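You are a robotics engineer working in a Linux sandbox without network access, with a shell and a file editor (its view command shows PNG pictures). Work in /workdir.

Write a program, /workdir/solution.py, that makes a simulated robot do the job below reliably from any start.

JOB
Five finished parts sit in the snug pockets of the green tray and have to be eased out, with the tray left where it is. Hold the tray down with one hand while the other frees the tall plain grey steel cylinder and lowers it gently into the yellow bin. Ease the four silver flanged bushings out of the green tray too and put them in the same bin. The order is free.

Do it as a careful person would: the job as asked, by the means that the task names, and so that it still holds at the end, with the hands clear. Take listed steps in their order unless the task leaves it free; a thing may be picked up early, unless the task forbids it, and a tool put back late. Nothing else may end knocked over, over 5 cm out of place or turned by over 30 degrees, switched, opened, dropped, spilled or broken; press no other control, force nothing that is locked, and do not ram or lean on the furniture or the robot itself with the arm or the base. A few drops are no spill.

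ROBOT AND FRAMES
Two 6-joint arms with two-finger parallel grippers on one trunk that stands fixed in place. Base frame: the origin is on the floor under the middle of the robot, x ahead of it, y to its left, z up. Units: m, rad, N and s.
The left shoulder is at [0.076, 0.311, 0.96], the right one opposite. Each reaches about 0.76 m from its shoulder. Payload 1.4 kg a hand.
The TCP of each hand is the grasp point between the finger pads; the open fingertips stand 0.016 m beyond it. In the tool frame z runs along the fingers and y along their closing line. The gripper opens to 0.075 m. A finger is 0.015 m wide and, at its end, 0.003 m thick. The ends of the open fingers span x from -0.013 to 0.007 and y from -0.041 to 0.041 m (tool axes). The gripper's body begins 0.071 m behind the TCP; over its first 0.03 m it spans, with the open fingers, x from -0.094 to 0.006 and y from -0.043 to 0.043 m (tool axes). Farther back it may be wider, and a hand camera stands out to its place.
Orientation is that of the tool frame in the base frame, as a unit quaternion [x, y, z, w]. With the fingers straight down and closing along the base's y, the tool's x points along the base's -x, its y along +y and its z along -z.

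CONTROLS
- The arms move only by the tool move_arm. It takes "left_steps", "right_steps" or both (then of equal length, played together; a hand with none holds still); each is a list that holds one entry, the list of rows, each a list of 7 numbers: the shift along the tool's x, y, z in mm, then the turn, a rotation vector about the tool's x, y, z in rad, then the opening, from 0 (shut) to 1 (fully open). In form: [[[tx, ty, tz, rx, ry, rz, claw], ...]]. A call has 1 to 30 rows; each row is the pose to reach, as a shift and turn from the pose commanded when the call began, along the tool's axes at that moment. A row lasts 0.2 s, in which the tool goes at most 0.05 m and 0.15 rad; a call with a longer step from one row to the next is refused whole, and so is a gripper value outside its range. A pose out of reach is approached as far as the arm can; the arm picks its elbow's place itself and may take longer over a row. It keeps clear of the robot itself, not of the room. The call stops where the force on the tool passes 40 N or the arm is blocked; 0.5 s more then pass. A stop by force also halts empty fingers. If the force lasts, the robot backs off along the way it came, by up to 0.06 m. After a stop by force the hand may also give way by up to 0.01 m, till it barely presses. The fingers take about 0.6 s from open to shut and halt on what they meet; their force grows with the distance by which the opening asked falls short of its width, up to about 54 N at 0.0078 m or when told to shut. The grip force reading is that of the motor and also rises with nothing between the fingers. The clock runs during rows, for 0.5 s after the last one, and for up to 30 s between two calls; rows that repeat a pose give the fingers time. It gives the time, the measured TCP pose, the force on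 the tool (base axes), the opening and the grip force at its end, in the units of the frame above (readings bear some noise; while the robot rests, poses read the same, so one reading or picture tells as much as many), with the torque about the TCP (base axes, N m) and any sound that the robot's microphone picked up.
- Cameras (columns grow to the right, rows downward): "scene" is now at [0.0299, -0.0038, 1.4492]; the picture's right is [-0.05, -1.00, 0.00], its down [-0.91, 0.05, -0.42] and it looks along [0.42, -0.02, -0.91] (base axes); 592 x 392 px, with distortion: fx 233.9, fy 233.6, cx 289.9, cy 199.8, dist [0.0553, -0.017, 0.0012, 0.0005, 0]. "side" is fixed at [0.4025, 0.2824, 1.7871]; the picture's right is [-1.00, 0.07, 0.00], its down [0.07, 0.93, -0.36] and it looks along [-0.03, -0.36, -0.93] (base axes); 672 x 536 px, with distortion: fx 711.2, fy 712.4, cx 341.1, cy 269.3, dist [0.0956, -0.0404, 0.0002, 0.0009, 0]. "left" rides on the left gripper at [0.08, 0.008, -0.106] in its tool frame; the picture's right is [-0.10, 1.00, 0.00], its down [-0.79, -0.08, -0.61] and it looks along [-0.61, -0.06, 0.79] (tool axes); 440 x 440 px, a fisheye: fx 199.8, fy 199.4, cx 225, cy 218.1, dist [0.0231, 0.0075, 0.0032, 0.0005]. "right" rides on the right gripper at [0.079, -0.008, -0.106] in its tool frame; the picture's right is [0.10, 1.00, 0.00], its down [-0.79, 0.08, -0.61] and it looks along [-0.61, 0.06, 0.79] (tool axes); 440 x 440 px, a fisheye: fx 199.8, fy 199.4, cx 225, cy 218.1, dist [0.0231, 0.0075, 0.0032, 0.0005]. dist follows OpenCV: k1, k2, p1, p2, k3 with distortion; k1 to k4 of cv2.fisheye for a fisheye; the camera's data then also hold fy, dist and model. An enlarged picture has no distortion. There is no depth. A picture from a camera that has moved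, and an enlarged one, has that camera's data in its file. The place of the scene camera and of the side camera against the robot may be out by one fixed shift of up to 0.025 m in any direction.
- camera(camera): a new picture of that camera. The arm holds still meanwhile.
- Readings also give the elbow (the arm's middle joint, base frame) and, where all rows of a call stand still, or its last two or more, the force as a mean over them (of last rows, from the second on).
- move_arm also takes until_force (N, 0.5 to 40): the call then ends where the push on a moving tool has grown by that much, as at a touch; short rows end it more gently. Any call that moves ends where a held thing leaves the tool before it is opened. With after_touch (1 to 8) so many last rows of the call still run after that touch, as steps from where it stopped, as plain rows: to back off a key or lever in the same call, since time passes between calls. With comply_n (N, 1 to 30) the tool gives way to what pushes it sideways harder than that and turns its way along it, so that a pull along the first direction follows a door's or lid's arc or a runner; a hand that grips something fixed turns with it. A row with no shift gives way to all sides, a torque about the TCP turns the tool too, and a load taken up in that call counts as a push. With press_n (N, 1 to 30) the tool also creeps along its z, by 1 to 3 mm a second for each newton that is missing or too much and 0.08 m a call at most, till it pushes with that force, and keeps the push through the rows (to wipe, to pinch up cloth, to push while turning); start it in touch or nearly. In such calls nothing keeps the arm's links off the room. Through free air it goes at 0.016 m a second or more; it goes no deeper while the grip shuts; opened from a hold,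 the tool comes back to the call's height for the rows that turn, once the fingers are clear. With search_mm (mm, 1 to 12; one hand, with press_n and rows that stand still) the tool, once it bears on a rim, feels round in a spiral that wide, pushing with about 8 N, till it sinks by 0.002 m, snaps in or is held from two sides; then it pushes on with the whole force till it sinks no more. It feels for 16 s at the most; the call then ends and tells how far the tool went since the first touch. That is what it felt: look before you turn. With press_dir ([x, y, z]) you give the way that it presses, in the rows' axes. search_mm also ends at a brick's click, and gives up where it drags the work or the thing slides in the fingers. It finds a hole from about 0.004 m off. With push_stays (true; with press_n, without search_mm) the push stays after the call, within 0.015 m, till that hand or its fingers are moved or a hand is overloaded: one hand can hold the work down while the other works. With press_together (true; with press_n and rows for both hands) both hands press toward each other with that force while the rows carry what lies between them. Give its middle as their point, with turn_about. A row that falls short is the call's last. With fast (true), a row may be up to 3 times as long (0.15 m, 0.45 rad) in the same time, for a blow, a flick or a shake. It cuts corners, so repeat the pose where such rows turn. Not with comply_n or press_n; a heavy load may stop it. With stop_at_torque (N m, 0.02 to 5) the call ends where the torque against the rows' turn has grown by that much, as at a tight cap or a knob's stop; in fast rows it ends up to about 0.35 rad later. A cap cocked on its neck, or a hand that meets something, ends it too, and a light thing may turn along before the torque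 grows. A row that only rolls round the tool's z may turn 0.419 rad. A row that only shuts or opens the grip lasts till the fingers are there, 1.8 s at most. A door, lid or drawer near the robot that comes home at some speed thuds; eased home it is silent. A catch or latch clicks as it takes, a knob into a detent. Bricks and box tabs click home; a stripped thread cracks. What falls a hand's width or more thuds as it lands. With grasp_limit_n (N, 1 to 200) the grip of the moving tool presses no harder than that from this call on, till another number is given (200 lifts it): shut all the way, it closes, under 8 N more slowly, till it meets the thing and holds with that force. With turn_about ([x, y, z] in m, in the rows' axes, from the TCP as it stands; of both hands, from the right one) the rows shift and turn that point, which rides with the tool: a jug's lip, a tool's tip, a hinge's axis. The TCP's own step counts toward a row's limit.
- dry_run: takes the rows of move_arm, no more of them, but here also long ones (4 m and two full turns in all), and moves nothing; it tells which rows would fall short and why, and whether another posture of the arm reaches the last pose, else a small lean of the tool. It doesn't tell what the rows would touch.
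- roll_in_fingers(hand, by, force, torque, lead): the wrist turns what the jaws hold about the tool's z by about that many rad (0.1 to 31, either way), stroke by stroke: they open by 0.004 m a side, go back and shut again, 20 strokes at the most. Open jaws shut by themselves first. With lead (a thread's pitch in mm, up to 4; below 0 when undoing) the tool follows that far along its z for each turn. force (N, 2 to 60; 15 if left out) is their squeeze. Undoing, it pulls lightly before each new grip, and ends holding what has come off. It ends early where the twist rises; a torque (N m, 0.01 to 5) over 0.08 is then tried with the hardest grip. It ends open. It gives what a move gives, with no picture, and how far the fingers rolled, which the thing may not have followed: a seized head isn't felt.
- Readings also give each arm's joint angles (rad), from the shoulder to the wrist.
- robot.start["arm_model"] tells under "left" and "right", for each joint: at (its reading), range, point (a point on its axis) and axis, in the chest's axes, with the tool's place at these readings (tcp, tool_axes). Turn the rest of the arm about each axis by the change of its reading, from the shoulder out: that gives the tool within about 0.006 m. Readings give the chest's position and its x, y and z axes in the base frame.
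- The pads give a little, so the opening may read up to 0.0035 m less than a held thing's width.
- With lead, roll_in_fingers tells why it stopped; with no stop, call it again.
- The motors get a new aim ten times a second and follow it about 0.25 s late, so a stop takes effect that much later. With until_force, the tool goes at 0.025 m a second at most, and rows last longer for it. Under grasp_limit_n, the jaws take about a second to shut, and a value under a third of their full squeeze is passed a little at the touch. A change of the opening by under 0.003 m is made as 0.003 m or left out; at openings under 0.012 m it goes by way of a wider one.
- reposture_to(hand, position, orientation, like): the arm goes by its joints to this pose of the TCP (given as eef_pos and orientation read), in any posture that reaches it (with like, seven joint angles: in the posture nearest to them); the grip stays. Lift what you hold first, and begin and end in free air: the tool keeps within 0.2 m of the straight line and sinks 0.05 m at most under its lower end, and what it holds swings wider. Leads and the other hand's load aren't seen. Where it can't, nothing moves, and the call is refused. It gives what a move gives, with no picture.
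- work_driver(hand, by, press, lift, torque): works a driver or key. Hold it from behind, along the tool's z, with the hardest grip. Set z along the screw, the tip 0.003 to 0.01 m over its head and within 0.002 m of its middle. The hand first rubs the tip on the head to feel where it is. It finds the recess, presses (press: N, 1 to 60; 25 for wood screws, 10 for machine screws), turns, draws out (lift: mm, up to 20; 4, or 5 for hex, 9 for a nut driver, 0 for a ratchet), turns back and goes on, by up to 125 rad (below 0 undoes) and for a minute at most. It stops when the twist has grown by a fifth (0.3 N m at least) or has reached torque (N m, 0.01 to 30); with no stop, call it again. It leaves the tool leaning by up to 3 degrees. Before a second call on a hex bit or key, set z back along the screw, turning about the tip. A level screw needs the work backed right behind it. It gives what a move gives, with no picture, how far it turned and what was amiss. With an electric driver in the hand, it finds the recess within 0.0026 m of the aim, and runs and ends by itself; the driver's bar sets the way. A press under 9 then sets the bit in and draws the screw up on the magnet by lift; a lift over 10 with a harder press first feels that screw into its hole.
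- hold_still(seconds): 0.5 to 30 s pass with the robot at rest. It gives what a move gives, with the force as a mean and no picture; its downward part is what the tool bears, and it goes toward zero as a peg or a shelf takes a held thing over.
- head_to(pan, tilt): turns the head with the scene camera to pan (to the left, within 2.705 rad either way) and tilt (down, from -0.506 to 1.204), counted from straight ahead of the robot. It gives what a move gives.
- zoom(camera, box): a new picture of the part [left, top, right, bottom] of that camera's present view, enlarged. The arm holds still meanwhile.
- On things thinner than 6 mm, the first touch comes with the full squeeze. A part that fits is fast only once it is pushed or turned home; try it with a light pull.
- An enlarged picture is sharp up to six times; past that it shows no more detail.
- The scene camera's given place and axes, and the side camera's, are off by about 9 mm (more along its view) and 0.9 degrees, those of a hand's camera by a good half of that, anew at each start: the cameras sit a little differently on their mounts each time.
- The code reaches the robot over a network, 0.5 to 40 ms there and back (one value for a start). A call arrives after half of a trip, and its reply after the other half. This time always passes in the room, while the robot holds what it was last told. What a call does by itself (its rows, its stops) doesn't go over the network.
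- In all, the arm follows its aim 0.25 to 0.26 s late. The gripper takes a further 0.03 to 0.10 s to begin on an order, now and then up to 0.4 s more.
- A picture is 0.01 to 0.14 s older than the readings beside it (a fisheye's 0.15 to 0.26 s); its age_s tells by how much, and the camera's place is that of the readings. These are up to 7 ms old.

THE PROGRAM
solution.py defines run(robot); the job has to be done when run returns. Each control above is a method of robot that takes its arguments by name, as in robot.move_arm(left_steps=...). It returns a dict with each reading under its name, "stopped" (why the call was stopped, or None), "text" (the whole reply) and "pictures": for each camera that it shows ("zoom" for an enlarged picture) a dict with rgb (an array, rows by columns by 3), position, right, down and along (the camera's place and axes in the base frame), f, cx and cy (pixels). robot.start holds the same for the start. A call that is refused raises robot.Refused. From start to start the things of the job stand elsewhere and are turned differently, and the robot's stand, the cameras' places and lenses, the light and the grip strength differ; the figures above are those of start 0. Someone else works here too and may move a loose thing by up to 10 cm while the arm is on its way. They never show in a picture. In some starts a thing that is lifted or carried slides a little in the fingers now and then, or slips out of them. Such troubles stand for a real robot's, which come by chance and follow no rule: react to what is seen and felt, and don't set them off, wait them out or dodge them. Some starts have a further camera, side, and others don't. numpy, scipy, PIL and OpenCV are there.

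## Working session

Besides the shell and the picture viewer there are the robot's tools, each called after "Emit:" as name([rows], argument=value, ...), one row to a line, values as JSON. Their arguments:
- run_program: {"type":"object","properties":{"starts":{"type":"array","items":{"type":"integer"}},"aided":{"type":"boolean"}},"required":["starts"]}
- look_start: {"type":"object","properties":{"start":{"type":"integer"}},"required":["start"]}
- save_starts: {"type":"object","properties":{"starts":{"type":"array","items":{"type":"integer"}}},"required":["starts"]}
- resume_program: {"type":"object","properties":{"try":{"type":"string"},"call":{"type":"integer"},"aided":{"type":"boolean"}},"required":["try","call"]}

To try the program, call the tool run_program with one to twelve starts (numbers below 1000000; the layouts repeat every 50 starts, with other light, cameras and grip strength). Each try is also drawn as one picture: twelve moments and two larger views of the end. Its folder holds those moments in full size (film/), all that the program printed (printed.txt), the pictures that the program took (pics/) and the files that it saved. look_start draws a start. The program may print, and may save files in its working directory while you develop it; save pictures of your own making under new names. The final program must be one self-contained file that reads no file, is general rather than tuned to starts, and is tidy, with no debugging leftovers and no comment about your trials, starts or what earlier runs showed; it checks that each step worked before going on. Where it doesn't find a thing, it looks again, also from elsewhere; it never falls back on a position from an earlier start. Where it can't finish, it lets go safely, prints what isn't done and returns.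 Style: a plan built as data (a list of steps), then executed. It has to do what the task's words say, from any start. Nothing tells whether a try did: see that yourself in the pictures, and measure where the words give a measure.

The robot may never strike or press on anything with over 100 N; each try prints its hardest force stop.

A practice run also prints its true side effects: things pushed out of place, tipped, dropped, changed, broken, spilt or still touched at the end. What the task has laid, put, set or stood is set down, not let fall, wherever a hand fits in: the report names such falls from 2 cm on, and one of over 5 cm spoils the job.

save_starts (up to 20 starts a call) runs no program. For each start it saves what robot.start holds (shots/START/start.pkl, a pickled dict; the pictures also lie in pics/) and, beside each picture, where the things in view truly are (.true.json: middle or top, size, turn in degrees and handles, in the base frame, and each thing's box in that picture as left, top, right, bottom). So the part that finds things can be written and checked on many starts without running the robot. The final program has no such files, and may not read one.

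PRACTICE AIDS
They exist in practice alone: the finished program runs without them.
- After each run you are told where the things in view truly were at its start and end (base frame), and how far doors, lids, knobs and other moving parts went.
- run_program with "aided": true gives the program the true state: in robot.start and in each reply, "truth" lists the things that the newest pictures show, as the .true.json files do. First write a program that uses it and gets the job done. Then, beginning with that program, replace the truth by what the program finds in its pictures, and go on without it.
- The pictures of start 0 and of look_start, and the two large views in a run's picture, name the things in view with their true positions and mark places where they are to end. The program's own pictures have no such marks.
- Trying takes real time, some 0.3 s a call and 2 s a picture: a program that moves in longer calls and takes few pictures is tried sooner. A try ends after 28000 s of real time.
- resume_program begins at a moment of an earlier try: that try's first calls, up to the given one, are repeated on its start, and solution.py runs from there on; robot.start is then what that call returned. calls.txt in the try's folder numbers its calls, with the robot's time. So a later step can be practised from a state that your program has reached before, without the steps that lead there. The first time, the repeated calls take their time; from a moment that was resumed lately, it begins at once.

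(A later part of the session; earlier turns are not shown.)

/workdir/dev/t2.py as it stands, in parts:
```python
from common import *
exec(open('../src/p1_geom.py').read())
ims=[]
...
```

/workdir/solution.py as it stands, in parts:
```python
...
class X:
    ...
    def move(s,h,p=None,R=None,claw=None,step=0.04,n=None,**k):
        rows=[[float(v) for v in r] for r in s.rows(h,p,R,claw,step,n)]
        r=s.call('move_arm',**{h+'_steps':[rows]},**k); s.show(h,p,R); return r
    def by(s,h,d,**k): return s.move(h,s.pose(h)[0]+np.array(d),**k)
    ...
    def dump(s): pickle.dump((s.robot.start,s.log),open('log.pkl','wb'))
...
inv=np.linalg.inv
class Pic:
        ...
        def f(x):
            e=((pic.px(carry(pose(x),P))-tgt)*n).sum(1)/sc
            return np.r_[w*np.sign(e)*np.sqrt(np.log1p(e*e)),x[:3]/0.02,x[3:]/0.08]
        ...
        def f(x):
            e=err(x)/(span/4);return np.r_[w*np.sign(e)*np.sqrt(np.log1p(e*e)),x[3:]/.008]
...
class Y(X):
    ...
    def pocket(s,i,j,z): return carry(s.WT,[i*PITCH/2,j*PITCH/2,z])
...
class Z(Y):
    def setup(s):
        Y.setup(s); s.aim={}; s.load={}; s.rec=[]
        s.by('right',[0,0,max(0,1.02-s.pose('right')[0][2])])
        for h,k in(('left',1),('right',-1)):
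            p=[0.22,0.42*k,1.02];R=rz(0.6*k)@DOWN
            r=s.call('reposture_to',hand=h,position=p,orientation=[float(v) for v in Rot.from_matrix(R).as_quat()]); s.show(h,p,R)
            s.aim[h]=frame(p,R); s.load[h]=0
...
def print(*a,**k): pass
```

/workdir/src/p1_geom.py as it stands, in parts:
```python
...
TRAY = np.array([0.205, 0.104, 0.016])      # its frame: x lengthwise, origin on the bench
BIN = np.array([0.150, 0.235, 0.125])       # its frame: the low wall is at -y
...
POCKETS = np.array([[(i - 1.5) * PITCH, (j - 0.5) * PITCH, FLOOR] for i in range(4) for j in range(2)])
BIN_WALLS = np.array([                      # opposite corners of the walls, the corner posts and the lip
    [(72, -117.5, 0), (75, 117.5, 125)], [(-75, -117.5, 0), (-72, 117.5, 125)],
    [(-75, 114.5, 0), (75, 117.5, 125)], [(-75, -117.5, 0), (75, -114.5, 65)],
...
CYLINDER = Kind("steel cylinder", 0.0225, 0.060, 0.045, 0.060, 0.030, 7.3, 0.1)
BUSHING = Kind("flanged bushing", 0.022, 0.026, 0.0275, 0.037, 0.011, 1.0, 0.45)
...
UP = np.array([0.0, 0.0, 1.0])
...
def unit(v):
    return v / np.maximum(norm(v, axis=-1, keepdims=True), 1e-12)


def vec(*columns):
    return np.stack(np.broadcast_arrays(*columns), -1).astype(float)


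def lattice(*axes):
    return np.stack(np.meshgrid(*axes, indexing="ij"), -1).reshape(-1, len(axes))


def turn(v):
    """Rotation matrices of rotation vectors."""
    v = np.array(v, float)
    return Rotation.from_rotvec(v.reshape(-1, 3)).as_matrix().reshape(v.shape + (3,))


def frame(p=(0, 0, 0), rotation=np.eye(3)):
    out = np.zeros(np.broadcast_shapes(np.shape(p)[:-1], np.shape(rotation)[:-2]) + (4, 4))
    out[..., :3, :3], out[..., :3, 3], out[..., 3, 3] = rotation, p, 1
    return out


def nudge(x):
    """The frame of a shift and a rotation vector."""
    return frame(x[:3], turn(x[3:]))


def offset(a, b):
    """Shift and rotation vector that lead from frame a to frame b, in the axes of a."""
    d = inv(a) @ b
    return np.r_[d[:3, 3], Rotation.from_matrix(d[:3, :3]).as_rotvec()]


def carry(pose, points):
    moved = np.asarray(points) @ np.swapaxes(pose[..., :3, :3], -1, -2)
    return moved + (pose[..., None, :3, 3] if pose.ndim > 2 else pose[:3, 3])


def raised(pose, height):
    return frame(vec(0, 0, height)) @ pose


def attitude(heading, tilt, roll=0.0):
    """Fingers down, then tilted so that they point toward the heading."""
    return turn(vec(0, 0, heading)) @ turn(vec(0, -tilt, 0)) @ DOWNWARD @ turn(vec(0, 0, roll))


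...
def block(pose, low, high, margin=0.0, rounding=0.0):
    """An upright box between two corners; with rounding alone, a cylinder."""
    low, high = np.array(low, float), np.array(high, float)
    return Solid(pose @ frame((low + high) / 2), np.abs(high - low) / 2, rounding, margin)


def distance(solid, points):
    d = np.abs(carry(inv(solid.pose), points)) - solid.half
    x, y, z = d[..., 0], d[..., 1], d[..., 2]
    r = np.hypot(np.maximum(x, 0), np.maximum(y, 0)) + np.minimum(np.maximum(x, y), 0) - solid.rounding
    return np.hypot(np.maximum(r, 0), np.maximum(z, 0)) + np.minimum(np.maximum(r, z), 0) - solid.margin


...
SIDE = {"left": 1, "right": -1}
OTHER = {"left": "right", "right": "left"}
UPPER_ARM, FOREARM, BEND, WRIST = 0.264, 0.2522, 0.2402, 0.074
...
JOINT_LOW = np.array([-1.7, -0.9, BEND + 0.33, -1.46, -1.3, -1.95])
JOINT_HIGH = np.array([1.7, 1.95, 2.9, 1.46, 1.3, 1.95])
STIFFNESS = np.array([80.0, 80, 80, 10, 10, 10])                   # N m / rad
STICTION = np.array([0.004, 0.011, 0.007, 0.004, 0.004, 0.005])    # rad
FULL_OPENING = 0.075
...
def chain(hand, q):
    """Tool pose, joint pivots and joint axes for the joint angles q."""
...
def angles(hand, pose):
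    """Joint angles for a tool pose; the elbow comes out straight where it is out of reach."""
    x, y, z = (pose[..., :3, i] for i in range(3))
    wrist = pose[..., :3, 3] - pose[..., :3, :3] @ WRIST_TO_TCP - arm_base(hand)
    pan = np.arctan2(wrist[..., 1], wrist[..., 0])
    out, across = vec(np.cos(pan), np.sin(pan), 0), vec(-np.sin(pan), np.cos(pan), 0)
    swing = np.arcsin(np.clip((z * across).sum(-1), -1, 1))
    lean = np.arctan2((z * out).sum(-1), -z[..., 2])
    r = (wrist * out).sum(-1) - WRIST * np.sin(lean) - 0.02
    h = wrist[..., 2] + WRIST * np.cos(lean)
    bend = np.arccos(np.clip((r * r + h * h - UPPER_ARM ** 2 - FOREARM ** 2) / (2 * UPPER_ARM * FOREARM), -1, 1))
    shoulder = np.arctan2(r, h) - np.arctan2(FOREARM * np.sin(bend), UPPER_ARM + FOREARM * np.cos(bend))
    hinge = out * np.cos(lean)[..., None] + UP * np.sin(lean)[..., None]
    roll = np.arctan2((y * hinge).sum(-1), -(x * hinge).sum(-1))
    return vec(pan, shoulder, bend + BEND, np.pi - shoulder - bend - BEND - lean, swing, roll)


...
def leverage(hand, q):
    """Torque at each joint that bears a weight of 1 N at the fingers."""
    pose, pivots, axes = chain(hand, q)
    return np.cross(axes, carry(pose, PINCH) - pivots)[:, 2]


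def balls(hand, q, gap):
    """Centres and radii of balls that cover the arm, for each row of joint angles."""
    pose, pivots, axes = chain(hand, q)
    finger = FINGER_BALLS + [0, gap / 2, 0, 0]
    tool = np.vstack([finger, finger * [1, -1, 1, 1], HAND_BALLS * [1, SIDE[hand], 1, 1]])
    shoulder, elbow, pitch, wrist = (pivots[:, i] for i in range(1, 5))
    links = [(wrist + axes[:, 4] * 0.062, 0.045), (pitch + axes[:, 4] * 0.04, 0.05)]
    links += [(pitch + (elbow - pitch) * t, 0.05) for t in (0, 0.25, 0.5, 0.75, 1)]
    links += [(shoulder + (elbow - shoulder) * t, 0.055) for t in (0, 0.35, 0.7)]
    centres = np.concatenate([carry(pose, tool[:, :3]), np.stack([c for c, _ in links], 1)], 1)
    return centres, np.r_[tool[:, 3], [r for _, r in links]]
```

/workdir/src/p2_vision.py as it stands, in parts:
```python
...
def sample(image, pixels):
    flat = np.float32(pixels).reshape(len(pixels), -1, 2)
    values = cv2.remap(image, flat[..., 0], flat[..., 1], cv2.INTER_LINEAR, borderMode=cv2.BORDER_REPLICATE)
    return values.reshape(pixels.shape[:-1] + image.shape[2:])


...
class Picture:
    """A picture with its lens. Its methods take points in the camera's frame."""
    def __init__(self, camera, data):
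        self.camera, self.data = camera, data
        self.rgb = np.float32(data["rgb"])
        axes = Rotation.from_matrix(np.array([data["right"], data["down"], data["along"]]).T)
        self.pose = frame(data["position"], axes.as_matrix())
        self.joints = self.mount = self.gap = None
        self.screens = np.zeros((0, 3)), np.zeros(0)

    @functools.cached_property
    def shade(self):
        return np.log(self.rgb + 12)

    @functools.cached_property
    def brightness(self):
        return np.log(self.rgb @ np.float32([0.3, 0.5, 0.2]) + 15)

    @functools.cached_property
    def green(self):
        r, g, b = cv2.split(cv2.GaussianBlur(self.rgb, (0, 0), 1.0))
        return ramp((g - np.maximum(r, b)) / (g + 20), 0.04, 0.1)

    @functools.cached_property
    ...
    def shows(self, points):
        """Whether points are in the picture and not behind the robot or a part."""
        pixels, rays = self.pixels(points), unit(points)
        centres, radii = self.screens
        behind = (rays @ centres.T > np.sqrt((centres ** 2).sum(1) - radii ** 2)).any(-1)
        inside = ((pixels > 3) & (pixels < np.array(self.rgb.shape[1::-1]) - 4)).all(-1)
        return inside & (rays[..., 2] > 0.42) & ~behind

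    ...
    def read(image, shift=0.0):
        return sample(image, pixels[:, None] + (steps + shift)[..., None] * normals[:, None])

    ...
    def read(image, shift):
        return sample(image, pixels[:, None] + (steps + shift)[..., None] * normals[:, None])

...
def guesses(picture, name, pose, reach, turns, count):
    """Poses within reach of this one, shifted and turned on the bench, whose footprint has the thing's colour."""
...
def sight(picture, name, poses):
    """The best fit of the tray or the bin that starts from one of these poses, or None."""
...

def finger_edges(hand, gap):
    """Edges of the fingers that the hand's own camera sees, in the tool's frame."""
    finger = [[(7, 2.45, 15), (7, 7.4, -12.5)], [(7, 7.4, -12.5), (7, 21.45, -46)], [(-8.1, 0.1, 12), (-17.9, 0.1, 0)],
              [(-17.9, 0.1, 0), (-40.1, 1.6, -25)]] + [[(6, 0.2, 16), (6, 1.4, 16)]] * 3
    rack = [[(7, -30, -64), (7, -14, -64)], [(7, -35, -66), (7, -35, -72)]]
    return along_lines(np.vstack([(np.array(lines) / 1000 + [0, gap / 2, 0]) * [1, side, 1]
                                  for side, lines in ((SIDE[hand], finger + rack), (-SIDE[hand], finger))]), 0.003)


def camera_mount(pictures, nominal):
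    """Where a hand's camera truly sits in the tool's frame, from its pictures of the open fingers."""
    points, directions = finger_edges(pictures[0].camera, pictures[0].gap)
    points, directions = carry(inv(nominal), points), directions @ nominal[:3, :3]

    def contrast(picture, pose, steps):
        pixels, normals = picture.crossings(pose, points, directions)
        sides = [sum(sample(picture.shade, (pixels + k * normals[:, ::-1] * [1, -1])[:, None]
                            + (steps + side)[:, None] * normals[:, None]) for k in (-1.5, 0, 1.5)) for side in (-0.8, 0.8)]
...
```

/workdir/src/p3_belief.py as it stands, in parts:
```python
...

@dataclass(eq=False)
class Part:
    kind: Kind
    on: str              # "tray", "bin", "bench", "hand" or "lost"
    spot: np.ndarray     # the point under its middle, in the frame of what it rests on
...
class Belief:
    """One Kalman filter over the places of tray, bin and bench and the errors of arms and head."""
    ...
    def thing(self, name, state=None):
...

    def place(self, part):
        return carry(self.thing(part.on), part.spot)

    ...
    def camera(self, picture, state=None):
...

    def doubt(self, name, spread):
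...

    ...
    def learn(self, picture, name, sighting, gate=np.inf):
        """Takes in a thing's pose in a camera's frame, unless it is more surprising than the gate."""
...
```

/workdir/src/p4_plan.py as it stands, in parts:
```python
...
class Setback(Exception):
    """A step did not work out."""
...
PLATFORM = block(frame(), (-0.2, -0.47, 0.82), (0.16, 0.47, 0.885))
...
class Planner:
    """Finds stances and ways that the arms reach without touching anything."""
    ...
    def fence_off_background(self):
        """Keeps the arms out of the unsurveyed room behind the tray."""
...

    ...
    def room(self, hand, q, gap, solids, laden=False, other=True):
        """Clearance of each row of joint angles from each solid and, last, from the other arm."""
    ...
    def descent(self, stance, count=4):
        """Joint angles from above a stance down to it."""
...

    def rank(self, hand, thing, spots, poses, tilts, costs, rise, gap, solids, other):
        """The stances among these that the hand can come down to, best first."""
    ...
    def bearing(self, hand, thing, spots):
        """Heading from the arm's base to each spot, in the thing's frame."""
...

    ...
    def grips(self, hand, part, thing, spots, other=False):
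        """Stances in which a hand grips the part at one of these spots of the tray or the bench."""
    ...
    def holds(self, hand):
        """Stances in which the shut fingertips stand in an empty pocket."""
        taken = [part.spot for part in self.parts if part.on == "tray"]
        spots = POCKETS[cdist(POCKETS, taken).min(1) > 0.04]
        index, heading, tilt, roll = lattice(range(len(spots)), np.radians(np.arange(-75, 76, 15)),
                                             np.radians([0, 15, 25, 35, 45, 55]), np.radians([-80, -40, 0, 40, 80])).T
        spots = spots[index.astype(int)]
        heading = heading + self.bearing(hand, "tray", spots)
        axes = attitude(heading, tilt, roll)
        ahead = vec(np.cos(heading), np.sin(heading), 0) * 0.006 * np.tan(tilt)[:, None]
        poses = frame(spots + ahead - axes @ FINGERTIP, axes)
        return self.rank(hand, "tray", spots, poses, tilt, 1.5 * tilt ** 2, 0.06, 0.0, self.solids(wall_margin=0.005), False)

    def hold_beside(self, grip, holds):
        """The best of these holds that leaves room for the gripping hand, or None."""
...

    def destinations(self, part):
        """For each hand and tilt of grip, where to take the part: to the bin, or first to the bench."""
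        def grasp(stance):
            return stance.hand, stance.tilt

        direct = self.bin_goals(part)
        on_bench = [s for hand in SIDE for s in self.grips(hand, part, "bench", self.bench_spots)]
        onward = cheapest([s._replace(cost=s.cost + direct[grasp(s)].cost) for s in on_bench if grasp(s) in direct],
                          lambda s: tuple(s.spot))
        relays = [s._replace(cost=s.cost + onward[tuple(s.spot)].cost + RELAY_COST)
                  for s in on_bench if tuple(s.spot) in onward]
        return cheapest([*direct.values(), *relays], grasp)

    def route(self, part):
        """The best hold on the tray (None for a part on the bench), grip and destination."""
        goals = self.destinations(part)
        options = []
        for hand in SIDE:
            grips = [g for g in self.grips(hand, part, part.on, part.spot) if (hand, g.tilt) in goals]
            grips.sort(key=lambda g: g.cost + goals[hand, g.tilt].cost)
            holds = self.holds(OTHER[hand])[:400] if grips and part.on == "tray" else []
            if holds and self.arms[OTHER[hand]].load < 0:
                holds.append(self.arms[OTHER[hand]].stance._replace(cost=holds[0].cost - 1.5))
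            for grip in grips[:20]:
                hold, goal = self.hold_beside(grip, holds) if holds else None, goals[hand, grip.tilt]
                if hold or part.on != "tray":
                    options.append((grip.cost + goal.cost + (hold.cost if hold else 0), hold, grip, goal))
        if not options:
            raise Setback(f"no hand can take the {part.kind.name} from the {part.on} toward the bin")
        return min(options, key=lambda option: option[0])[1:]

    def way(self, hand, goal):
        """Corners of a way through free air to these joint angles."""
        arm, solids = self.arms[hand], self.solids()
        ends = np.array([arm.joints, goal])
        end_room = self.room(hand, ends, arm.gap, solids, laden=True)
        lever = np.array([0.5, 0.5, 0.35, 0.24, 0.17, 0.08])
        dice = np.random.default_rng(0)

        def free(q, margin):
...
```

```bash
cd /workdir/src; python - <<'E'
s=open('p1_geom.py').read()
a=s.index('    [(72, -117.5, 0)');b=s.index('\n# width')
s=s[:a]+'''    [(73, -117.5, 0), (75, 117.5, 125)], [(-75, -117.5, 0), (-73, 117.5, 125)],
    [(-75, 115.5, 0), (75, 117.5, 125)], [(-75, -117.5, 0), (75, -115.5, 68)],
    [(63, -117.5, 68), (75, -115.5, 125)], [(-75, -117.5, 68), (-63, -115.5, 125)],
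    [(-73, 106, 119), (73, 115.5, 123)]]) / 1000
'''+s[b:]
open('p1_geom.py','w').write(s)

s=open('p2_vision.py').read()
s=s.replace('''def finger_edges''','''def disc(radius):
    square = lattice(*[np.linspace(-radius, radius, 13)] * 2, [0])
    return square[norm(square, axis=1) <= radius]


def pocket_contents(views):
    """The pocket of the cylinder and those of the bushings, from (picture, tray pose) pairs."""
    def average(image, points, hidden_by=None):
        values = []
        for picture, pose in views:
            seen = carry(pose, points)
            clear = picture.shows(seen)
            if hidden_by is not None:
                axis = carry(pose, hidden_by + vec(0, 0, np.linspace(0.015, CYLINDER.height, 5)))
                clear &= norm(np.cross(unit(seen)[:, None], axis), axis=-1).min(1) > CYLINDER.radius
            values += list(sample(getattr(picture, image), picture.pixels(seen))[clear])
        return np.mean(values) if len(values) > 20 else 1.0

    column = np.vstack([disc(0.014) + UP * z for z in (0.01, 0.025, CYLINDER.height)])
    cylinder = min(POCKETS, key=lambda p: average("green", p + column) + average("glitter", p + column))
    return cylinder, [p for p in POCKETS if average("green", p + disc(0.017) + UP * 0.008, cylinder) < 0.5]


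def finger_edges''')
s=s.replace('''    @functools.cached_property
    def green''','''    @functools.cached_property
    def glitter(self):
        return cv2.morphologyEx(cv2.GaussianBlur(self.brightness, (0, 0), 1.0), cv2.MORPH_GRADIENT, np.ones((5, 5)))

    @functools.cached_property
    def green''')
open('p2_vision.py','w').write(s)

s=open('p4_plan.py').read()
s=s.replace('''    def way(self''','''    def viewpoints(self, hand, point):
        """Joint angles from which the hand's camera overlooks a point from a safe height, best first."""
        heading, tilt, height = lattice(np.radians([0, -35, 35]), np.radians([0, 15, 30, 45]), [0.2, 0.25]).T
        axes = attitude(heading + self.bearing(hand, "bench", point), tilt)
        spots = np.tile(point * [1, 1, 0], (len(tilt), 1))
        poses = frame(spots - axes[:, :, 2] * (height / np.cos(tilt))[:, None], axes)
        solids = [solid._replace(margin=0.03) for solid in self.solids()]
        return [self.descent(s)[0] for s in self.rank(hand, "bench", spots, poses, tilt, tilt + 5 * height, 0.0, FULL_OPENING, solids, True)]

    def way(self''')
s=s.replace("np.radians([0, 15, 25, 35, 45, 55]), np.radians([-80, -40, 0, 40, 80])","np.radians([0, 15, 25, 35, 45, 52, 58]), np.radians([-90, -50, 0, 50, 90])")
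s=s.replace("for grip in grips[:20]:","for grip in grips:").replace("self.holds(OTHER[hand])[:400]","self.holds(OTHER[hand])")
s=s.replace('''                hold, goal = self.hold_beside(grip, holds) if holds else None, goals[hand, grip.tilt]
                if hold or part.on != "tray":
                    options.append((grip.cost + goal.cost + (hold.cost if hold else 0), hold, grip, goal))
''','''                goal = goals[hand, grip.tilt]
                if any(option[0] < grip.cost + goal.cost + least for option in options):
                    break
                hold = self.hold_beside(grip, holds) if holds else None
                if hold or part.on != "tray":
                    options.append((grip.cost + goal.cost + (hold.cost if hold else 0), hold, grip, goal))
''').replace('''            for grip in grips:
''','''            least = min((hold.cost for hold in holds), default=0)
            for grip in grips:
''')
open('p4_plan.py','w').write(s)
E
cat > p5_work.py <<'E'
# ------------------------------------------------------------------ moving and looking

PRESS = 6.0                          # N with which the tray is held down
BRISK, STEADY, GENTLE = 0.035, 0.012, 0.004   # m a row
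FINGER_BOX = [115, 125, 335, 345]    # the fingers in a hand's picture
HEAD_POSES = [(-0.05, 1.05), (0.4, 1.1), (-0.5, 1.05), (0.0, 0.8)]


def rest_pose(hand, wide=False):
    side = SIDE[hand]
    return frame([0.07, 0.53 * side, 1.03] if wide else [0.2, 0.46 * side, 1.02], attitude((1.5 if wide else 0.8) * side, 0))


class Body:
    """Drives the arms and takes pictures, and keeps the belief up to date."""

    def __init__(self, robot):
        self.robot, self.belief, self.parts = robot, Belief(), []
        self.arms = {hand: Arm() for hand in SIDE}
        self.planner = Planner(self.belief, self.arms, self.parts)
        self.note(robot.start)

    def note(self, reply):
        for hand, arm in self.arms.items():
            if f"{hand}_eef_pos" in reply:
                axes = Rotation.from_quat(reply[f"{hand}_orientation"]).as_matrix()
                arm.joints, arm.gap = angles(hand, frame(reply[f"{hand}_eef_pos"], axes)), reply[f"{hand}_finger_gap"]

    def call(self, control, **arguments):
        try:
            reply = getattr(self.robot, control)(**arguments)
        except self.robot.Refused as refusal:
            raise Setback(f"{control} was refused: {refusal}") from refusal
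        self.note(reply)
        return reply

    def tool(self, hand):
        return self.belief.tool(hand, self.arms[hand].joints)

    def reposture(self, hand, pose):
        """Commands a pose outright, after which the rows of move_arm count from it."""
        self.call("reposture_to", hand=hand, position=pose[:3, 3].tolist(),
                  orientation=Rotation.from_matrix(pose[:3, :3]).as_quat().tolist())
        self.arms[hand].aim = pose

    def command(self, hand, poses):
        """Plays commanded poses, one a row."""
        arm = self.arms[hand]
        for batch in np.array_split(poses, math.ceil(len(poses) / 30)):
            rows = [[*(offset(arm.aim, pose) * [1000, 1000, 1000, 1, 1, 1]).tolist(), arm.opening / FULL_OPENING]
                    for pose in batch]
            reply = self.call("move_arm", **{f"{hand}_steps": [rows]})
            arm.aim = batch[-1]
            trouble = reply["stopped"] or next((key for key in reply if "out of reach" in key), None)
            if trouble:
                arm.aim = chain(hand, arm.joints)[0]
                self.reposture(hand, arm.aim)
                raise Setback(f"the {hand} arm stopped short: {trouble}")

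    def drive(self, hand, corners, pace):
        """Moves through joint angles, leading the soft joints by what load and friction take away."""
        arm = self.arms[hand]
        track = [arm.joints]
        for corner in corners:
            line = chain(hand, np.linspace(track[-1], corner, 9))[0]
            steps = np.array([offset(a, b) for a, b in itertools.pairwise(line)])
            rows = math.ceil(8 * max(norm(steps[:, :3], axis=1).max(), 0.3 * norm(steps[:, 3:], axis=1).max(), 1e-6) / pace)
            share = np.r_[0.3, 0.65, np.ones(rows), 0.65, 0.3] if pace > STEADY else np.ones(rows)
            track += list(track[-1] + (corner - track[-1]) * (share.cumsum() / share.sum())[:, None])
        track = np.array(track)
        direction = np.clip(np.diff(track, axis=0) / 0.0006, -1, 1)
        sag = np.array([leverage(hand, q) for q in track[1:]]) * arm.load / STIFFNESS
        aims = track[1:] + sag + STICTION * direction
        aims = np.vstack([np.linspace(angles(hand, arm.aim), aims[0], 3)[1:-1], aims, aims[-1]])
        aims[:, 2] = aims[:, 2].clip(BEND + 0.15)
        gone = norm(track[-1] - track[0])
        self.belief.doubt(hand, np.array([0.004] * 3 + [0.012] * 3 + [0.002] * 3) * min(1.0, 0.15 + gone))
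        self.command(hand, chain(hand, aims)[0])

    def slide(self, hand, pose, pace):
        """Moves the tool along a straight line to its true pose."""
        start = self.tool(hand)
        step = offset(start, pose)
        shares = np.linspace(0, 1, 2 + int(norm(step[:3]) / 0.02))[1:]
        corners = self.belief.joints(hand, np.array([start @ nudge(step * share) for share in shares]))
        self.drive(hand, corners.clip(JOINT_LOW - [0, 0, 0.15, 0.05, 0.1, 0.05], JOINT_HIGH + 0.05), pace)

    def travel(self, hand, joints):
        self.drive(hand, self.planner.way(hand, joints), BRISK * (0.7 if self.arms[hand].part else 1))

    def set_fingers(self, hand, opening, rows=1):
        arm = self.arms[hand]
        if opening != arm.opening:
            arm.opening = opening
            self.command(hand, np.array([arm.aim] * rows))

    def picture(self, camera, box=None):
        reply = self.call("zoom", camera=camera, box=box) if box else self.call("camera", camera=camera)
        picture = Picture(camera, reply["pictures"]["zoom" if box else camera])
        if camera in self.arms:
            arm = self.arms[camera]
            picture.joints, picture.mount, picture.gap = arm.joints, arm.mount, arm.gap
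        covers = [self.belief.balls(hand, arm.joints, arm.gap) for hand, arm in self.arms.items()]
        centres, radii = [c[0] for c, _ in covers], [r + 0.003 for _, r in covers]
        feet = [(self.tool(hand) @ arm.foot, arm.part.kind) for hand, arm in self.arms.items() if arm.part]
        feet += [(frame(self.belief.place(part)), part.kind) for part in self.parts if part.on == "tray"]
        for foot, kind in feet:
            centres.append(carry(foot, vec(0, 0, np.array([0.4, 0.75]) * kind.height)))
            radii.append([kind.width * 0.55] * 2)
        centres, radii = carry(inv(self.belief.camera(picture)), np.vstack(centres)), np.concatenate(radii)
        apart = norm(centres, axis=1) > radii + 0.03
        picture.screens = centres[apart], radii[apart]
        return picture

    def expected(self, picture, name):
        return inv(self.belief.camera(picture)) @ self.belief.thing(name)

    def close_up(self, picture, points, border=6):
        """An enlarged picture of these points of the room."""
        pixels = picture.pixels(carry(inv(self.belief.camera(picture)), points))
        limit = np.array(picture.rgb.shape[1::-1])
        box = np.r_[(pixels.min(0) - border).clip(0, limit - 20), (pixels.max(0) + border).clip(20, limit)]
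        return self.picture(picture.camera, box.astype(int).tolist())

    def observe(self, picture, name):
        """Learns from the tray or the bin in a picture; tells whether it was seen."""
        expected = self.expected(picture, name)
        near = [expected] + guesses(picture, name, expected, 0.03, np.radians([-5, 0, 5]), 1)
        sighting = sight(picture, name, near)
        if sighting and sighting.share > 0.7 and self.belief.learn(picture, name, sighting, gate=60):
            return True
        sighting = sight(picture, name, near + guesses(picture, name, expected, 0.125, np.radians(range(-40, 41, 8)), 5))
        if not sighting:
            return False
        if self.belief.learn(picture, name, sighting, gate=60):
            return True
        return self.belief.learn_moved(picture, name, sighting)


# ------------------------------------------------------------------ the steps of the job

class Worker(Body):
    def fold_back(self):
        """Raises the hands from where they stand, parks them, and measures their cameras' places."""
        self.finger_views = {}
        for hand, arm in self.arms.items():
            arm.aim = chain(hand, arm.joints)[0]
            arm.mount = inv(arm.aim) @ Picture(hand, self.robot.start["pictures"][hand]).pose
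            self.command(hand, raised(arm.aim, np.linspace(0, max(0, 1.02 - arm.aim[2, 3]), 7)))
            self.finger_views[hand] = [self.picture(hand, FINGER_BOX)]
            self.reposture(hand, rest_pose(hand))
            self.finger_views[hand].append(self.picture(hand, FINGER_BOX))

    def find_from_head(self, picture, name):
        """Searches the whole bench for the tray or the bin; gives an enlarged picture of it, or None."""
        middle = self.expected(picture, "bench") @ frame([0.4, 0, 0])
        for guess in guesses(picture, name, middle, 0.55, np.radians(range(0, 180, 10)), 1):
            self.belief.put(name, self.belief.camera(picture) @ guess)
            view = self.close_up(picture, carry(self.belief.thing(name), lattice([-0.15, 0.15], [-0.15, 0.15], [0.03])))
            poses = guesses(view, name, self.expected(view, name), 0.04, np.radians(range(-20, 21, 4)), 3)
            sighting = sight(view, name, poses + [pose @ frame(rotation=turn(UP * np.pi)) for pose in poses if name == "bin"])
            if sighting and self.belief.learn_moved(view, name, sighting):
                return view
        return None

    def find_things(self):
        """Finds tray and bin with the head's camera, turning the head and drawing the arms back if need be."""
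        for attempt, (pan, tilt) in enumerate(HEAD_POSES):
            if attempt == 1:
                for hand in SIDE:
                    self.reposture(hand, rest_pose(hand, wide=True))
            self.call("head_to", pan=pan, tilt=tilt)
            self.belief.doubt("scene", [0.005] * 6)
            self.overview = self.picture("scene")
            views = [self.find_from_head(self.overview, name) for name in ("tray", "bin")]
            if all(views):
                self.tray_views = views[:1]
                self.planner.fence_off_background()
                return
        raise Setback("the tray and the bin are not both in sight")

    def inspect(self):
        """Lets each hand look at tray and bin to learn its own errors, and finds what is in which pocket."""
        for hand, arm in self.arms.items():
            names = ["tray", "bin"] if hand == "left" else ["bin", "tray"]
            for name in names:
                for joints in self.planner.viewpoints(hand, self.belief.thing(name)[:3, 3])[:3]:
                    self.travel(hand, joints)
                    if len(self.finger_views[hand]) < 3:
                        self.finger_views[hand].append(self.picture(hand, FINGER_BOX))
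                        arm.mount = camera_mount(self.finger_views[hand], arm.mount)
                    picture = self.picture(hand)
                    if self.observe(picture, name):
                        self.tray_views += [picture] * (name == "tray")
                        break
            self.park(hand)
        cylinder, bushings = pocket_contents([(view, self.expected(view, "tray")) for view in self.tray_views])
        if len(bushings) != 4:
            raise Setback(f"{len(bushings)} bushings are seen in the tray")
        self.parts += [Part(CYLINDER, "tray", cylinder)] + [Part(BUSHING, "tray", pocket) for pocket in bushings]
        self.find_bench_spots()

    def find_bench_spots(self):
        """Bare spots of the bench beside and behind the tray, where a part can wait."""
        tray = self.belief.thing("tray")
        behind = -np.sign(carry(inv(tray), np.zeros(3))[1])
        bin_at = (inv(tray) @ self.belief.thing("bin"))[0, 3]
        spots = carry(tray, lattice(np.arange(-0.1, abs(bin_at), 0.025) * np.sign(bin_at), np.arange(-0.05, 0.11, 0.025) * behind, [0]))
        self.planner.bench_spots = spots * [1, 1, 0]

    def park(self, hand):
        self.rise(hand)
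        joints = angles(hand, rest_pose(hand))
        if norm(joints - self.arms[hand].joints) > 0.1:
            self.travel(hand, joints)

    def rise(self, hand):
        """Takes a hand straight up from where it came down."""
        arm = self.arms[hand]
        if arm.stance:
            top = (self.belief.thing(arm.stance.thing) @ arm.stance.pose)[2, 3] + arm.stance.rise
            arm.load = max(arm.load, 0)
            self.slide(hand, raised(self.tool(hand), max(0, top - self.tool(hand)[2, 3])), STEADY)
            arm.stance = None

    def look(self, hand, name):
        """Looks with a hand's camera; fails if the thing is not seen or has been moved."""
        before = self.belief.thing(name)
        seen = self.observe(self.picture(hand), name)
        if norm(offset(before, self.belief.thing(name)) * [1, 1, 1, 0.1, 0.1, 0.1]) > 0.012:
            raise Setback(f"the {name} is not where it was")
        return seen

    def come_down(self, stance, pose, heights):
        """Brings a hand over its stance and lowers it by stages, correcting by sight at each."""
        hand, landmark = stance.hand, "bin" if stance.thing == "bin" else "tray"

        def goal(height):
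            return raised(self.belief.thing(stance.thing) @ pose, height)

        self.travel(hand, self.belief.joints(hand, goal(stance.rise)))
        if not self.look(hand, landmark):
            raise Setback(f"the {hand} hand does not see the {landmark}")
        self.slide(hand, goal(stance.rise), STEADY)
        self.arms[hand].stance = stance
        for height in heights:
            self.slide(hand, goal(height), STEADY)
            self.look(hand, landmark)
            for _ in range(2):
                if norm(offset(self.tool(hand), goal(height))[:3]) > 0.0015:
                    self.slide(hand, goal(height), GENTLE)
        return goal

    def hold_tray(self, stance):
        hand, arm = stance.hand, self.arms[stance.hand]
        self.rise(hand)
        self.set_fingers(hand, 0.0)
        goal = self.come_down(stance, stance.pose, [0.02])
        self.slide(hand, goal(0), GENTLE)
        arm.load = -PRESS
        self.slide(hand, goal(-0.001), GENTLE)
        if abs(self.tool(hand)[2, 3] - goal(0)[2, 3]) > 0.006:
            raise Setback(f"the {hand} hand does not bear on the pocket's floor")

    def pick(self, part, stance):
        hand, arm = stance.hand, self.arms[stance.hand]
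        self.set_fingers(hand, part.kind.opening if part.on == "tray" else FULL_OPENING)
        goal = self.come_down(stance, stance.pose, [part.kind.height - part.kind.tips + 0.008])
        self.slide(hand, goal(0), GENTLE)
        if norm(offset(self.tool(hand), goal(0))[:3]) > 0.0015:
            self.slide(hand, goal(0), GENTLE)
        self.set_fingers(hand, 0.0, rows=3)
        if abs(arm.gap - part.kind.width) > 0.005:
            raise Setback(f"the {hand} hand missed the {part.kind.name}")
        start = self.tool(hand)
        arm.part, arm.foot, arm.load = part, inv(start) @ frame(self.belief.place(part)), part.kind.weight
        part.on = "hand"
        self.slide(hand, raised(start, 0.024), GENTLE * 0.6)
        self.rise(hand)

    def put(self, stance):
        hand, arm = stance.hand, self.arms[stance.hand]
        part = arm.part
        foot = stance.pose @ arm.foot
        pose = frame(stance.spot - foot[:3, 3] + UP * part.kind.radius * norm(foot[:2, 2])) @ stance.pose
        goal = self.come_down(stance, pose, [0.08, 0.025] if stance.thing == "bin" else [0.025])
        for height in (0.012, 0.004, 0.0, -0.004, -0.008, -0.012, -0.016):
            self.slide(hand, goal(height), GENTLE * 0.6)
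            if self.tool(hand)[2, 3] - goal(height)[2, 3] > 0.004:
                break
        arm.load = 0.0
        self.slide(hand, self.tool(hand), GENTLE)
        part.on, part.spot = stance.thing, carry(inv(self.belief.thing(stance.thing)) @ self.tool(hand) @ arm.foot, np.zeros(3))
        part.spot[2] = stance.spot[2]
        arm.part = None
        self.set_fingers(hand, part.kind.opening, rows=3)
        self.rise(hand)

    def deliver(self, kind):
        """Takes the next part of this kind into the bin."""
        box = self.belief.thing("bin")[:3, 3]
        part = min((p for p in self.parts if p.kind is kind and p.on != "bin"), key=lambda p: norm(self.belief.place(p) - box))
        while part.on != "bin":
            hold, grip, goal = self.planner.route(part)
            helper = self.arms[OTHER[grip.hand]]
            if not (hold and helper.load < 0 and helper.stance.pose is hold.pose):
                self.park(grip.hand)
                self.hold_tray(hold) if hold else self.park(OTHER[grip.hand])
            self.pick(part, grip)
            self.put(goal)

    def clear_hands(self):
        for hand in SIDE:
            self.park(hand)


Step = namedtuple("Step", "title action arguments")


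def make_plan():
    return [Step("fold the arms back", Worker.fold_back, ()),
            Step("find the tray and the bin", Worker.find_things, ()),
            Step("inspect the tray and the bin", Worker.inspect, ()),
            Step("put the steel cylinder into the bin", Worker.deliver, (CYLINDER,)),
            *[Step(f"put bushing {n} into the bin", Worker.deliver, (BUSHING,)) for n in (1, 2, 3, 4)],
            Step("take the hands clear", Worker.clear_hands, ())]


def run(robot):
    worker = Worker(robot)
    for step in make_plan():
        step.action(worker, *step.arguments)
E
python - <<'E'
s=open('/workdir/src/p3_belief.py').read()
s=s.replace('''

@dataclass
class Arm''','''
    def learn_moved(self, picture, name, sighting):
        """Takes in a sighting of a thing at a new place, provided that it stands on the bench there."""
        state, cover = self.state.copy(), self.cover.copy()
        self.put(name, self.camera(picture) @ sighting.pose)
        if self.learn(picture, name, sighting, gate=40):
            return True
        self.state, self.cover = state, cover
        return False


@dataclass
class Arm''')
open('/workdir/src/p3_belief.py','w').write(s)
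s=open('/workdir/src/p4_plan.py').read()
s=s.replace('''        on_bench = [s for hand in SIDE for s in self.grips(hand, part, "bench", self.bench_spots)]
''','''        middles = carry(self.belief.thing("bench"), self.bench_spots + UP * 0.01)
        standing = [block(self.belief.thing(name), -size / 2, size / 2) for name, size in (("tray", TRAY), ("bin", BIN))]
        standing += [block(frame(self.belief.place(p)), -UP, UP, 0, 0.04) for p in self.parts if p.on == "bench" and p is not part]
        spots = self.bench_spots[np.min([distance(solid, middles) for solid in standing], axis=0) > 0.04]
        on_bench = [s for hand in SIDE for s in self.grips(hand, part, "bench", spots)]
''')
open('/workdir/src/p4_plan.py','w').write(s)
E
cat > debug.py <<'E'


# ---- DEBUG
import pickle, time, traceback, copy
np.set_printoptions(precision=1, suppress=True, linewidth=220)
LOG, CALLS, SEEN = [], [], []
def D(*a): LOG.append(f"{len(CALLS):3d} " + " ".join(str(x) for x in a))
def wrap(cls, name):
    def deco(f):
        old = getattr(cls, name); setattr(cls, name, lambda self, *a, **k: f(old, self, *a, **k))
    return deco
@wrap(Body, "call")
def _(old, s, control, **k):
    r = old(s, control, **k); CALLS.append((control, "", k, r))
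    if r.get("stopped") or any("reach" in x for x in r) or "sound" in r["text"] or "heard" in r["text"]: D("!!", r["text"][:1500] if r.get("stopped") else [(a, b) for a, b in r.items() if not a.startswith(("left_", "right_", "text", "pict", "chest", "head", "truth"))])
    if "truth" in r and control in ("camera",):
        now = {}
        for t in r["truth"]:
            if t["name"] in ("steel blank", "flanged bushing", "parts bin") or t["name"] == "pocket tray" and t["size"][1] > .1:
                key = (t["name"][:3], tuple(t["centre"]), t.get("yaw") if t["name"][0] == "p" else None, t.get("tilt"))
                if key not in s.__dict__.setdefault("_t", set()): s._t.add(key); D("   TRUTH", key)
    return r
@wrap(Body, "slide")
def _(old, s, hand, pose, pace):
    old(s, hand, pose, pace); r = CALLS[-1][3]
    D("  slide", hand, "z %.1f" % ((pose[2, 3] - s.belief.thing("bench")[2, 3]) * 1000), "err", (s.tool(hand)[:3, 3] - pose[:3, 3]) * 1000, "defl", ((angles(hand, s.arms[hand].aim) - s.arms[hand].joints) * 1000).round(), "F", r[hand + "_contact_force"], "gap", s.arms[hand].gap)
@wrap(Body, "travel")
def _(old, s, hand, q):
    old(s, hand, q); D(" travel", hand, "t", CALLS[-1][3]["t"], "err", (s.tool(hand)[:3, 3] - s.belief.tool(hand, q)[:3, 3]) * 1000, "gap", s.arms[hand].gap)
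@wrap(Belief, "learn")
def _(old, s, picture, name, sighting, **k):
    c0 = inv(s.thing(name)) @ s.camera(picture); t0 = s.thing(name); ok = old(s, picture, name, sighting, **k); c1 = inv(s.thing(name)) @ s.camera(picture)
    m = inv(picture.mount) if picture.mount is not None else np.eye(4)
    D("   learn", picture.camera, name, ok, sighting.matched, "%.2f" % sighting.share, "news", ((inv(sighting.pose) @ m)[:3, 3] - (c0 @ m)[:3, 3]) * 1000, "left", ((inv(sighting.pose) @ m)[:3, 3] - (c1 @ m)[:3, 3]) * 1000, "thing", (s.thing(name)[:3, 3] - t0[:3, 3]) * 1000)
    return ok
@wrap(Body, "observe")
def _(old, s, picture, name, *a, **k):
    e = s.expected(picture, name); ok = old(s, picture, name, *a, **k)
    if not ok: D("   NOT SEEN", picture.camera, name)
    SEEN.append(dict(call=picture.n, name=name, ok=ok, before=e, after=s.expected(picture, name), screens=picture.screens, world=s.belief.camera(picture), mount=picture.mount, bench=s.belief.thing("bench"),
                     parts=[(p.kind.name, p.on, s.belief.place(p) if p.on in ("tray", "bin", "bench") else None) for p in s.parts], foot={h: a.foot for h, a in s.arms.items() if a.part}))
    return ok
@wrap(Body, "picture")
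def _(old, s, *a, **k):
    p = old(s, *a, **k); p.n = len(CALLS); return p
@wrap(Planner, "route")
def _(old, s, part, *a):
    t0 = time.process_time(); out = old(s, part, *a)
    D("ROUTE", part.kind.name, part.on, *[f"| {x.hand} {x.thing} {x.spot * 1000} tilt {np.degrees(x.tilt):.0f} side {np.degrees(x.pose[2, 1]):.0f} cost {x.cost:.1f}" for x in out if x], "%.1fs" % (time.process_time() - t0))
    return out
_init = Setback.__init__
def _i(s, *a): D("SETBACK", *a); _init(s, *a)
Setback.__init__ = _i
_run = run
def run(robot):
    try: _run(robot)
    except Exception: D(traceback.format_exc()); print(traceback.format_exc()[-600:])
    open("dbg.txt", "w").write("\n".join(LOG) + "\n"); pickle.dump((robot.start, CALLS), open("log.pkl", "wb")); pickle.dump(SEEN, open("seen.pkl", "wb"))
E
cat > build.sh <<'E'
cd /workdir/src; cat p1_geom.py p2_vision.py p3_belief.py p4_plan.py p5_work.py > core.py
if [ "$1" = final ]; then cp core.py ../solution.py; else cat core.py debug.py $1 > ../solution.py; fi; python -m py_compile ../solution.py; rm -rf ../__pycache__
E
bash build.sh; df -h /workdir | tail -1
```

```text
/dev/vda        252G  2.1G   80G   3% /
```

Emit:
run_program(starts=[1], aided=true)

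```text
start 1: the program ran to its end; ended at 20 s after 15 calls; force stops 0; side effects: none; picture: runs/014_start1/film.png
truly, at the start (base frame, m): pocket tray middle [0.427, 0.08, 0.723], turned -90.0 degrees; steel blank middle [0.402, 0.004, 0.749], turned -90.0 degrees; parts bin middle [0.396, -0.267, 0.777], turned 73.0 degrees; flanged bushing middle [0.402, 0.105, 0.732], turned -90.0 degrees; flanged bushing middle [0.452, 0.105, 0.732], turned -90.0 degrees; flanged bushing middle [0.452, 0.055, 0.732], turned -90.0 degrees; flanged bushing middle [0.452, 0.156, 0.732], turned -90.0 degrees; reject tray middle [0.564, 0.42, 0.735], turned -90.0 degrees
truly, at the end (base frame, m): pocket tray middle [0.427, 0.08, 0.723], turned -90.0 degrees; steel blank middle [0.402, 0.004, 0.749], turned -90.0 degrees; parts bin middle [0.396, -0.267, 0.777], turned 73.0 degrees; flanged bushing middle [0.402, 0.105, 0.732], turned -90.0 degrees; flanged bushing middle [0.452, 0.105, 0.732], turned -90.0 degrees; flanged bushing middle [0.452, 0.055, 0.732], turned -90.0 degrees; flanged bushing middle [0.452, 0.156, 0.732], turned -90.0 degrees; reject tray middle [0.564, 0.42, 0.735], turned -90.0 degrees; marker pen middle [0.707, -0.06, 0.724], turned -82.0 degrees; hex key middle [0.767, -0.08, 0.717], turned -102.0 degrees
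line 1177, in run
    step.action(worker, *step.arguments)
    ~~~~~~~~~~~^^^^^^^^^^^^^^^^^^^^^^^^^
  File "solution.py", line 1153, in deliver
    self.hold_tray(hold) if hold else self.park(OTHER[grip.hand])
    ~~~~~~~~~~~~~~^^^^^^
  File "solution.py", line 1103, in hold_tray
    goal = self.come_down(stance, stance.pose, [0.02])
  File "solution.py", line 1087, in come_down
    if not self.look(hand, landmark):
           ~~~~~~~~~^^^^^^^^^^^^^^^^
  File "solution.py", line 1076, in look
    raise Setback(f"the {name} is not where it was")
<run_path>.Setback: the tray is not where it was
```

```bash
cd /workdir/runs; cat 014*/dbg.txt | head -150
```

```text
 10    TRUTH ('poc', (0.427, 0.08, 0.723), -90.0, 0)
 10    TRUTH ('ste', (0.402, 0.004, 0.749), None, 0)
 10    TRUTH ('par', (0.396, -0.267, 0.777), 73.0, 0)
 10    TRUTH ('fla', (0.402, 0.105, 0.732), None, 0)
 10    TRUTH ('fla', (0.452, 0.105, 0.732), None, 0)
 10    TRUTH ('fla', (0.452, 0.055, 0.732), None, 0)
 10    TRUTH ('fla', (0.452, 0.156, 0.732), None, 0)
 11    learn scene tray True 177 0.89 news [-12.1   5.1  -9.5] left [-3.6  0.9 -1.7] thing [4.3 9.  0.5]
 12    learn scene bin True 101 0.73 news [-0.8 11.   4.2] left [-11.3   4.5  -0.8] thing [  2.3 -12.8  -0.3]
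 12 ROUTE steel cylinder tray | left tray [75.8 25.2  4. ] tilt 25 side -19 cost 2.4 | right tray [-75.8  25.2   4. ] tilt 10 side 0 cost 0.3 | right bin [-35.  -25.8   4. ] tilt 10 side 0 cost 1.0 4.7s
 14  travel left t 19.8 err [-2.1 -1.1 -0.8] gap 0.0
 15    learn left tray True 128 0.85 news [ -4.9 -20.7   7.6] left [ 0.1 -0.1 -0. ] thing [-15.   -0.2  -1.2]
 15 SETBACK the tray is not where it was
 15 Traceback (most recent call last):
  File "solution.py", line 1233, in run
    try: _run(robot)
         ~~~~^^^^^^^
  File "solution.py", line 1177, in run
    step.action(worker, *step.arguments)
    ~~~~~~~~~~~^^^^^^^^^^^^^^^^^^^^^^^^^
  File "solution.py", line 1153, in deliver
    self.hold_tray(hold) if hold else self.park(OTHER[grip.hand])
    ~~~~~~~~~~~~~~^^^^^^
  File "solution.py", line 1103, in hold_tray
    goal = self.come_down(stance, stance.pose, [0.02])
  File "solution.py", line 1087, in come_down
    if not self.look(hand, landmark):
           ~~~~~~~~~^^^^^^^^^^^^^^^^
  File "solution.py", line 1076, in look
    raise Setback(f"the {name} is not where it was")
<run_path>.Setback: the tray is not where it was
```

```bash
cd /workdir/src; python - <<'E'
s=open('p1_geom.py').read()
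s=s.replace("for t in (0, 0.35, 0.7)]","for t in (0.35, 0.7)]")
open('p1_geom.py','w').write(s)
s=open('p4_plan.py').read()
s=s.replace("solids = [solid._replace(margin=0.03) for solid in self.solids()]","solids = [solid if solid is PLATFORM else solid._replace(margin=0.03) for solid in self.solids()]")
open('p4_plan.py','w').write(s)
E
bash build.sh
```

```text
(no output)
```

Emit:
run_program(starts=[1], aided=true)

```text
start 1: the program ran to its end; ended at 91 s after 50 calls; force stops 0; side effects: pack tray is still touched; spare blank is still touched; picture: runs/015_start1/film.png
truly, at the start (base frame, m): pocket tray middle [0.427, 0.08, 0.723], turned -90.0 degrees; steel blank middle [0.402, 0.004, 0.749], turned -90.0 degrees; parts bin middle [0.396, -0.267, 0.777], turned 73.0 degrees; flanged bushing middle [0.402, 0.105, 0.732], turned -90.0 degrees; flanged bushing middle [0.452, 0.105, 0.732], turned -90.0 degrees; flanged bushing middle [0.452, 0.055, 0.732], turned -90.0 degrees; flanged bushing middle [0.452, 0.156, 0.732], turned -90.0 degrees; reject tray middle [0.564, 0.42, 0.735], turned -90.0 degrees
truly, at the end (base frame, m): pocket tray middle [0.428, 0.079, 0.723], turned -90.0 degrees; steel blank middle [0.362, -0.293, 0.886], turned -28.0 degrees; parts bin middle [0.441, -0.191, 0.777], turned 73.0 degrees; flanged bushing middle [0.403, 0.104, 0.732], turned -90.0 degrees; flanged bushing middle [0.453, 0.104, 0.732], turned -90.0 degrees; flanged bushing middle [0.453, 0.054, 0.732], turned -90.0 degrees; flanged bushing middle [0.454, 0.155, 0.732], turned -90.0 degrees; bench scale tare button middle [0.589, -0.365, 0.734], slid to -0.0 (shut 0.0, open 0.002); reject tray middle [0.564, 0.42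, 0.735], turned -90.0 degrees; bench scale middle [0.675, -0.31, 0.724], turned -90.0 degrees; marker pen middle [0.707, -0.06, 0.724], turned -82.0 degrees; hex key middle [0.767, -0.08, 0.717], turned -102.0 degrees
truly, parts that move: bench scale tare button slides from 0 (shut) to 2 (open) mm: -0 at the start, -0 to -0 on the way, -0 at the end; gauge lifting lever turns from 0 (shut) to 60 (open) degrees: 0 at the start, 0 to 0 on the way, 0 at the end
  File "solution.py", line 1177, in run
    step.action(worker, *step.arguments)
    ~~~~~~~~~~~^^^^^^^^^^^^^^^^^^^^^^^^^
  File "solution.py", line 1155, in deliver
    self.put(goal)
    ~~~~~~~~^^^^^^
  File "solution.py", line 1131, in put
    goal = self.come_down(stance, pose, [0.08, 0.025] if stance.thing == "bin" else [0.025])
  File "solution.py", line 1087, in come_down
    if not self.look(hand, landmark):
           ~~~~~~~~~^^^^^^^^^^^^^^^^
  File "solution.py", line 1076, in look
    raise Setback(f"the {name} is not where it was")
<run_path>.Setback: the bin is not where it was
```

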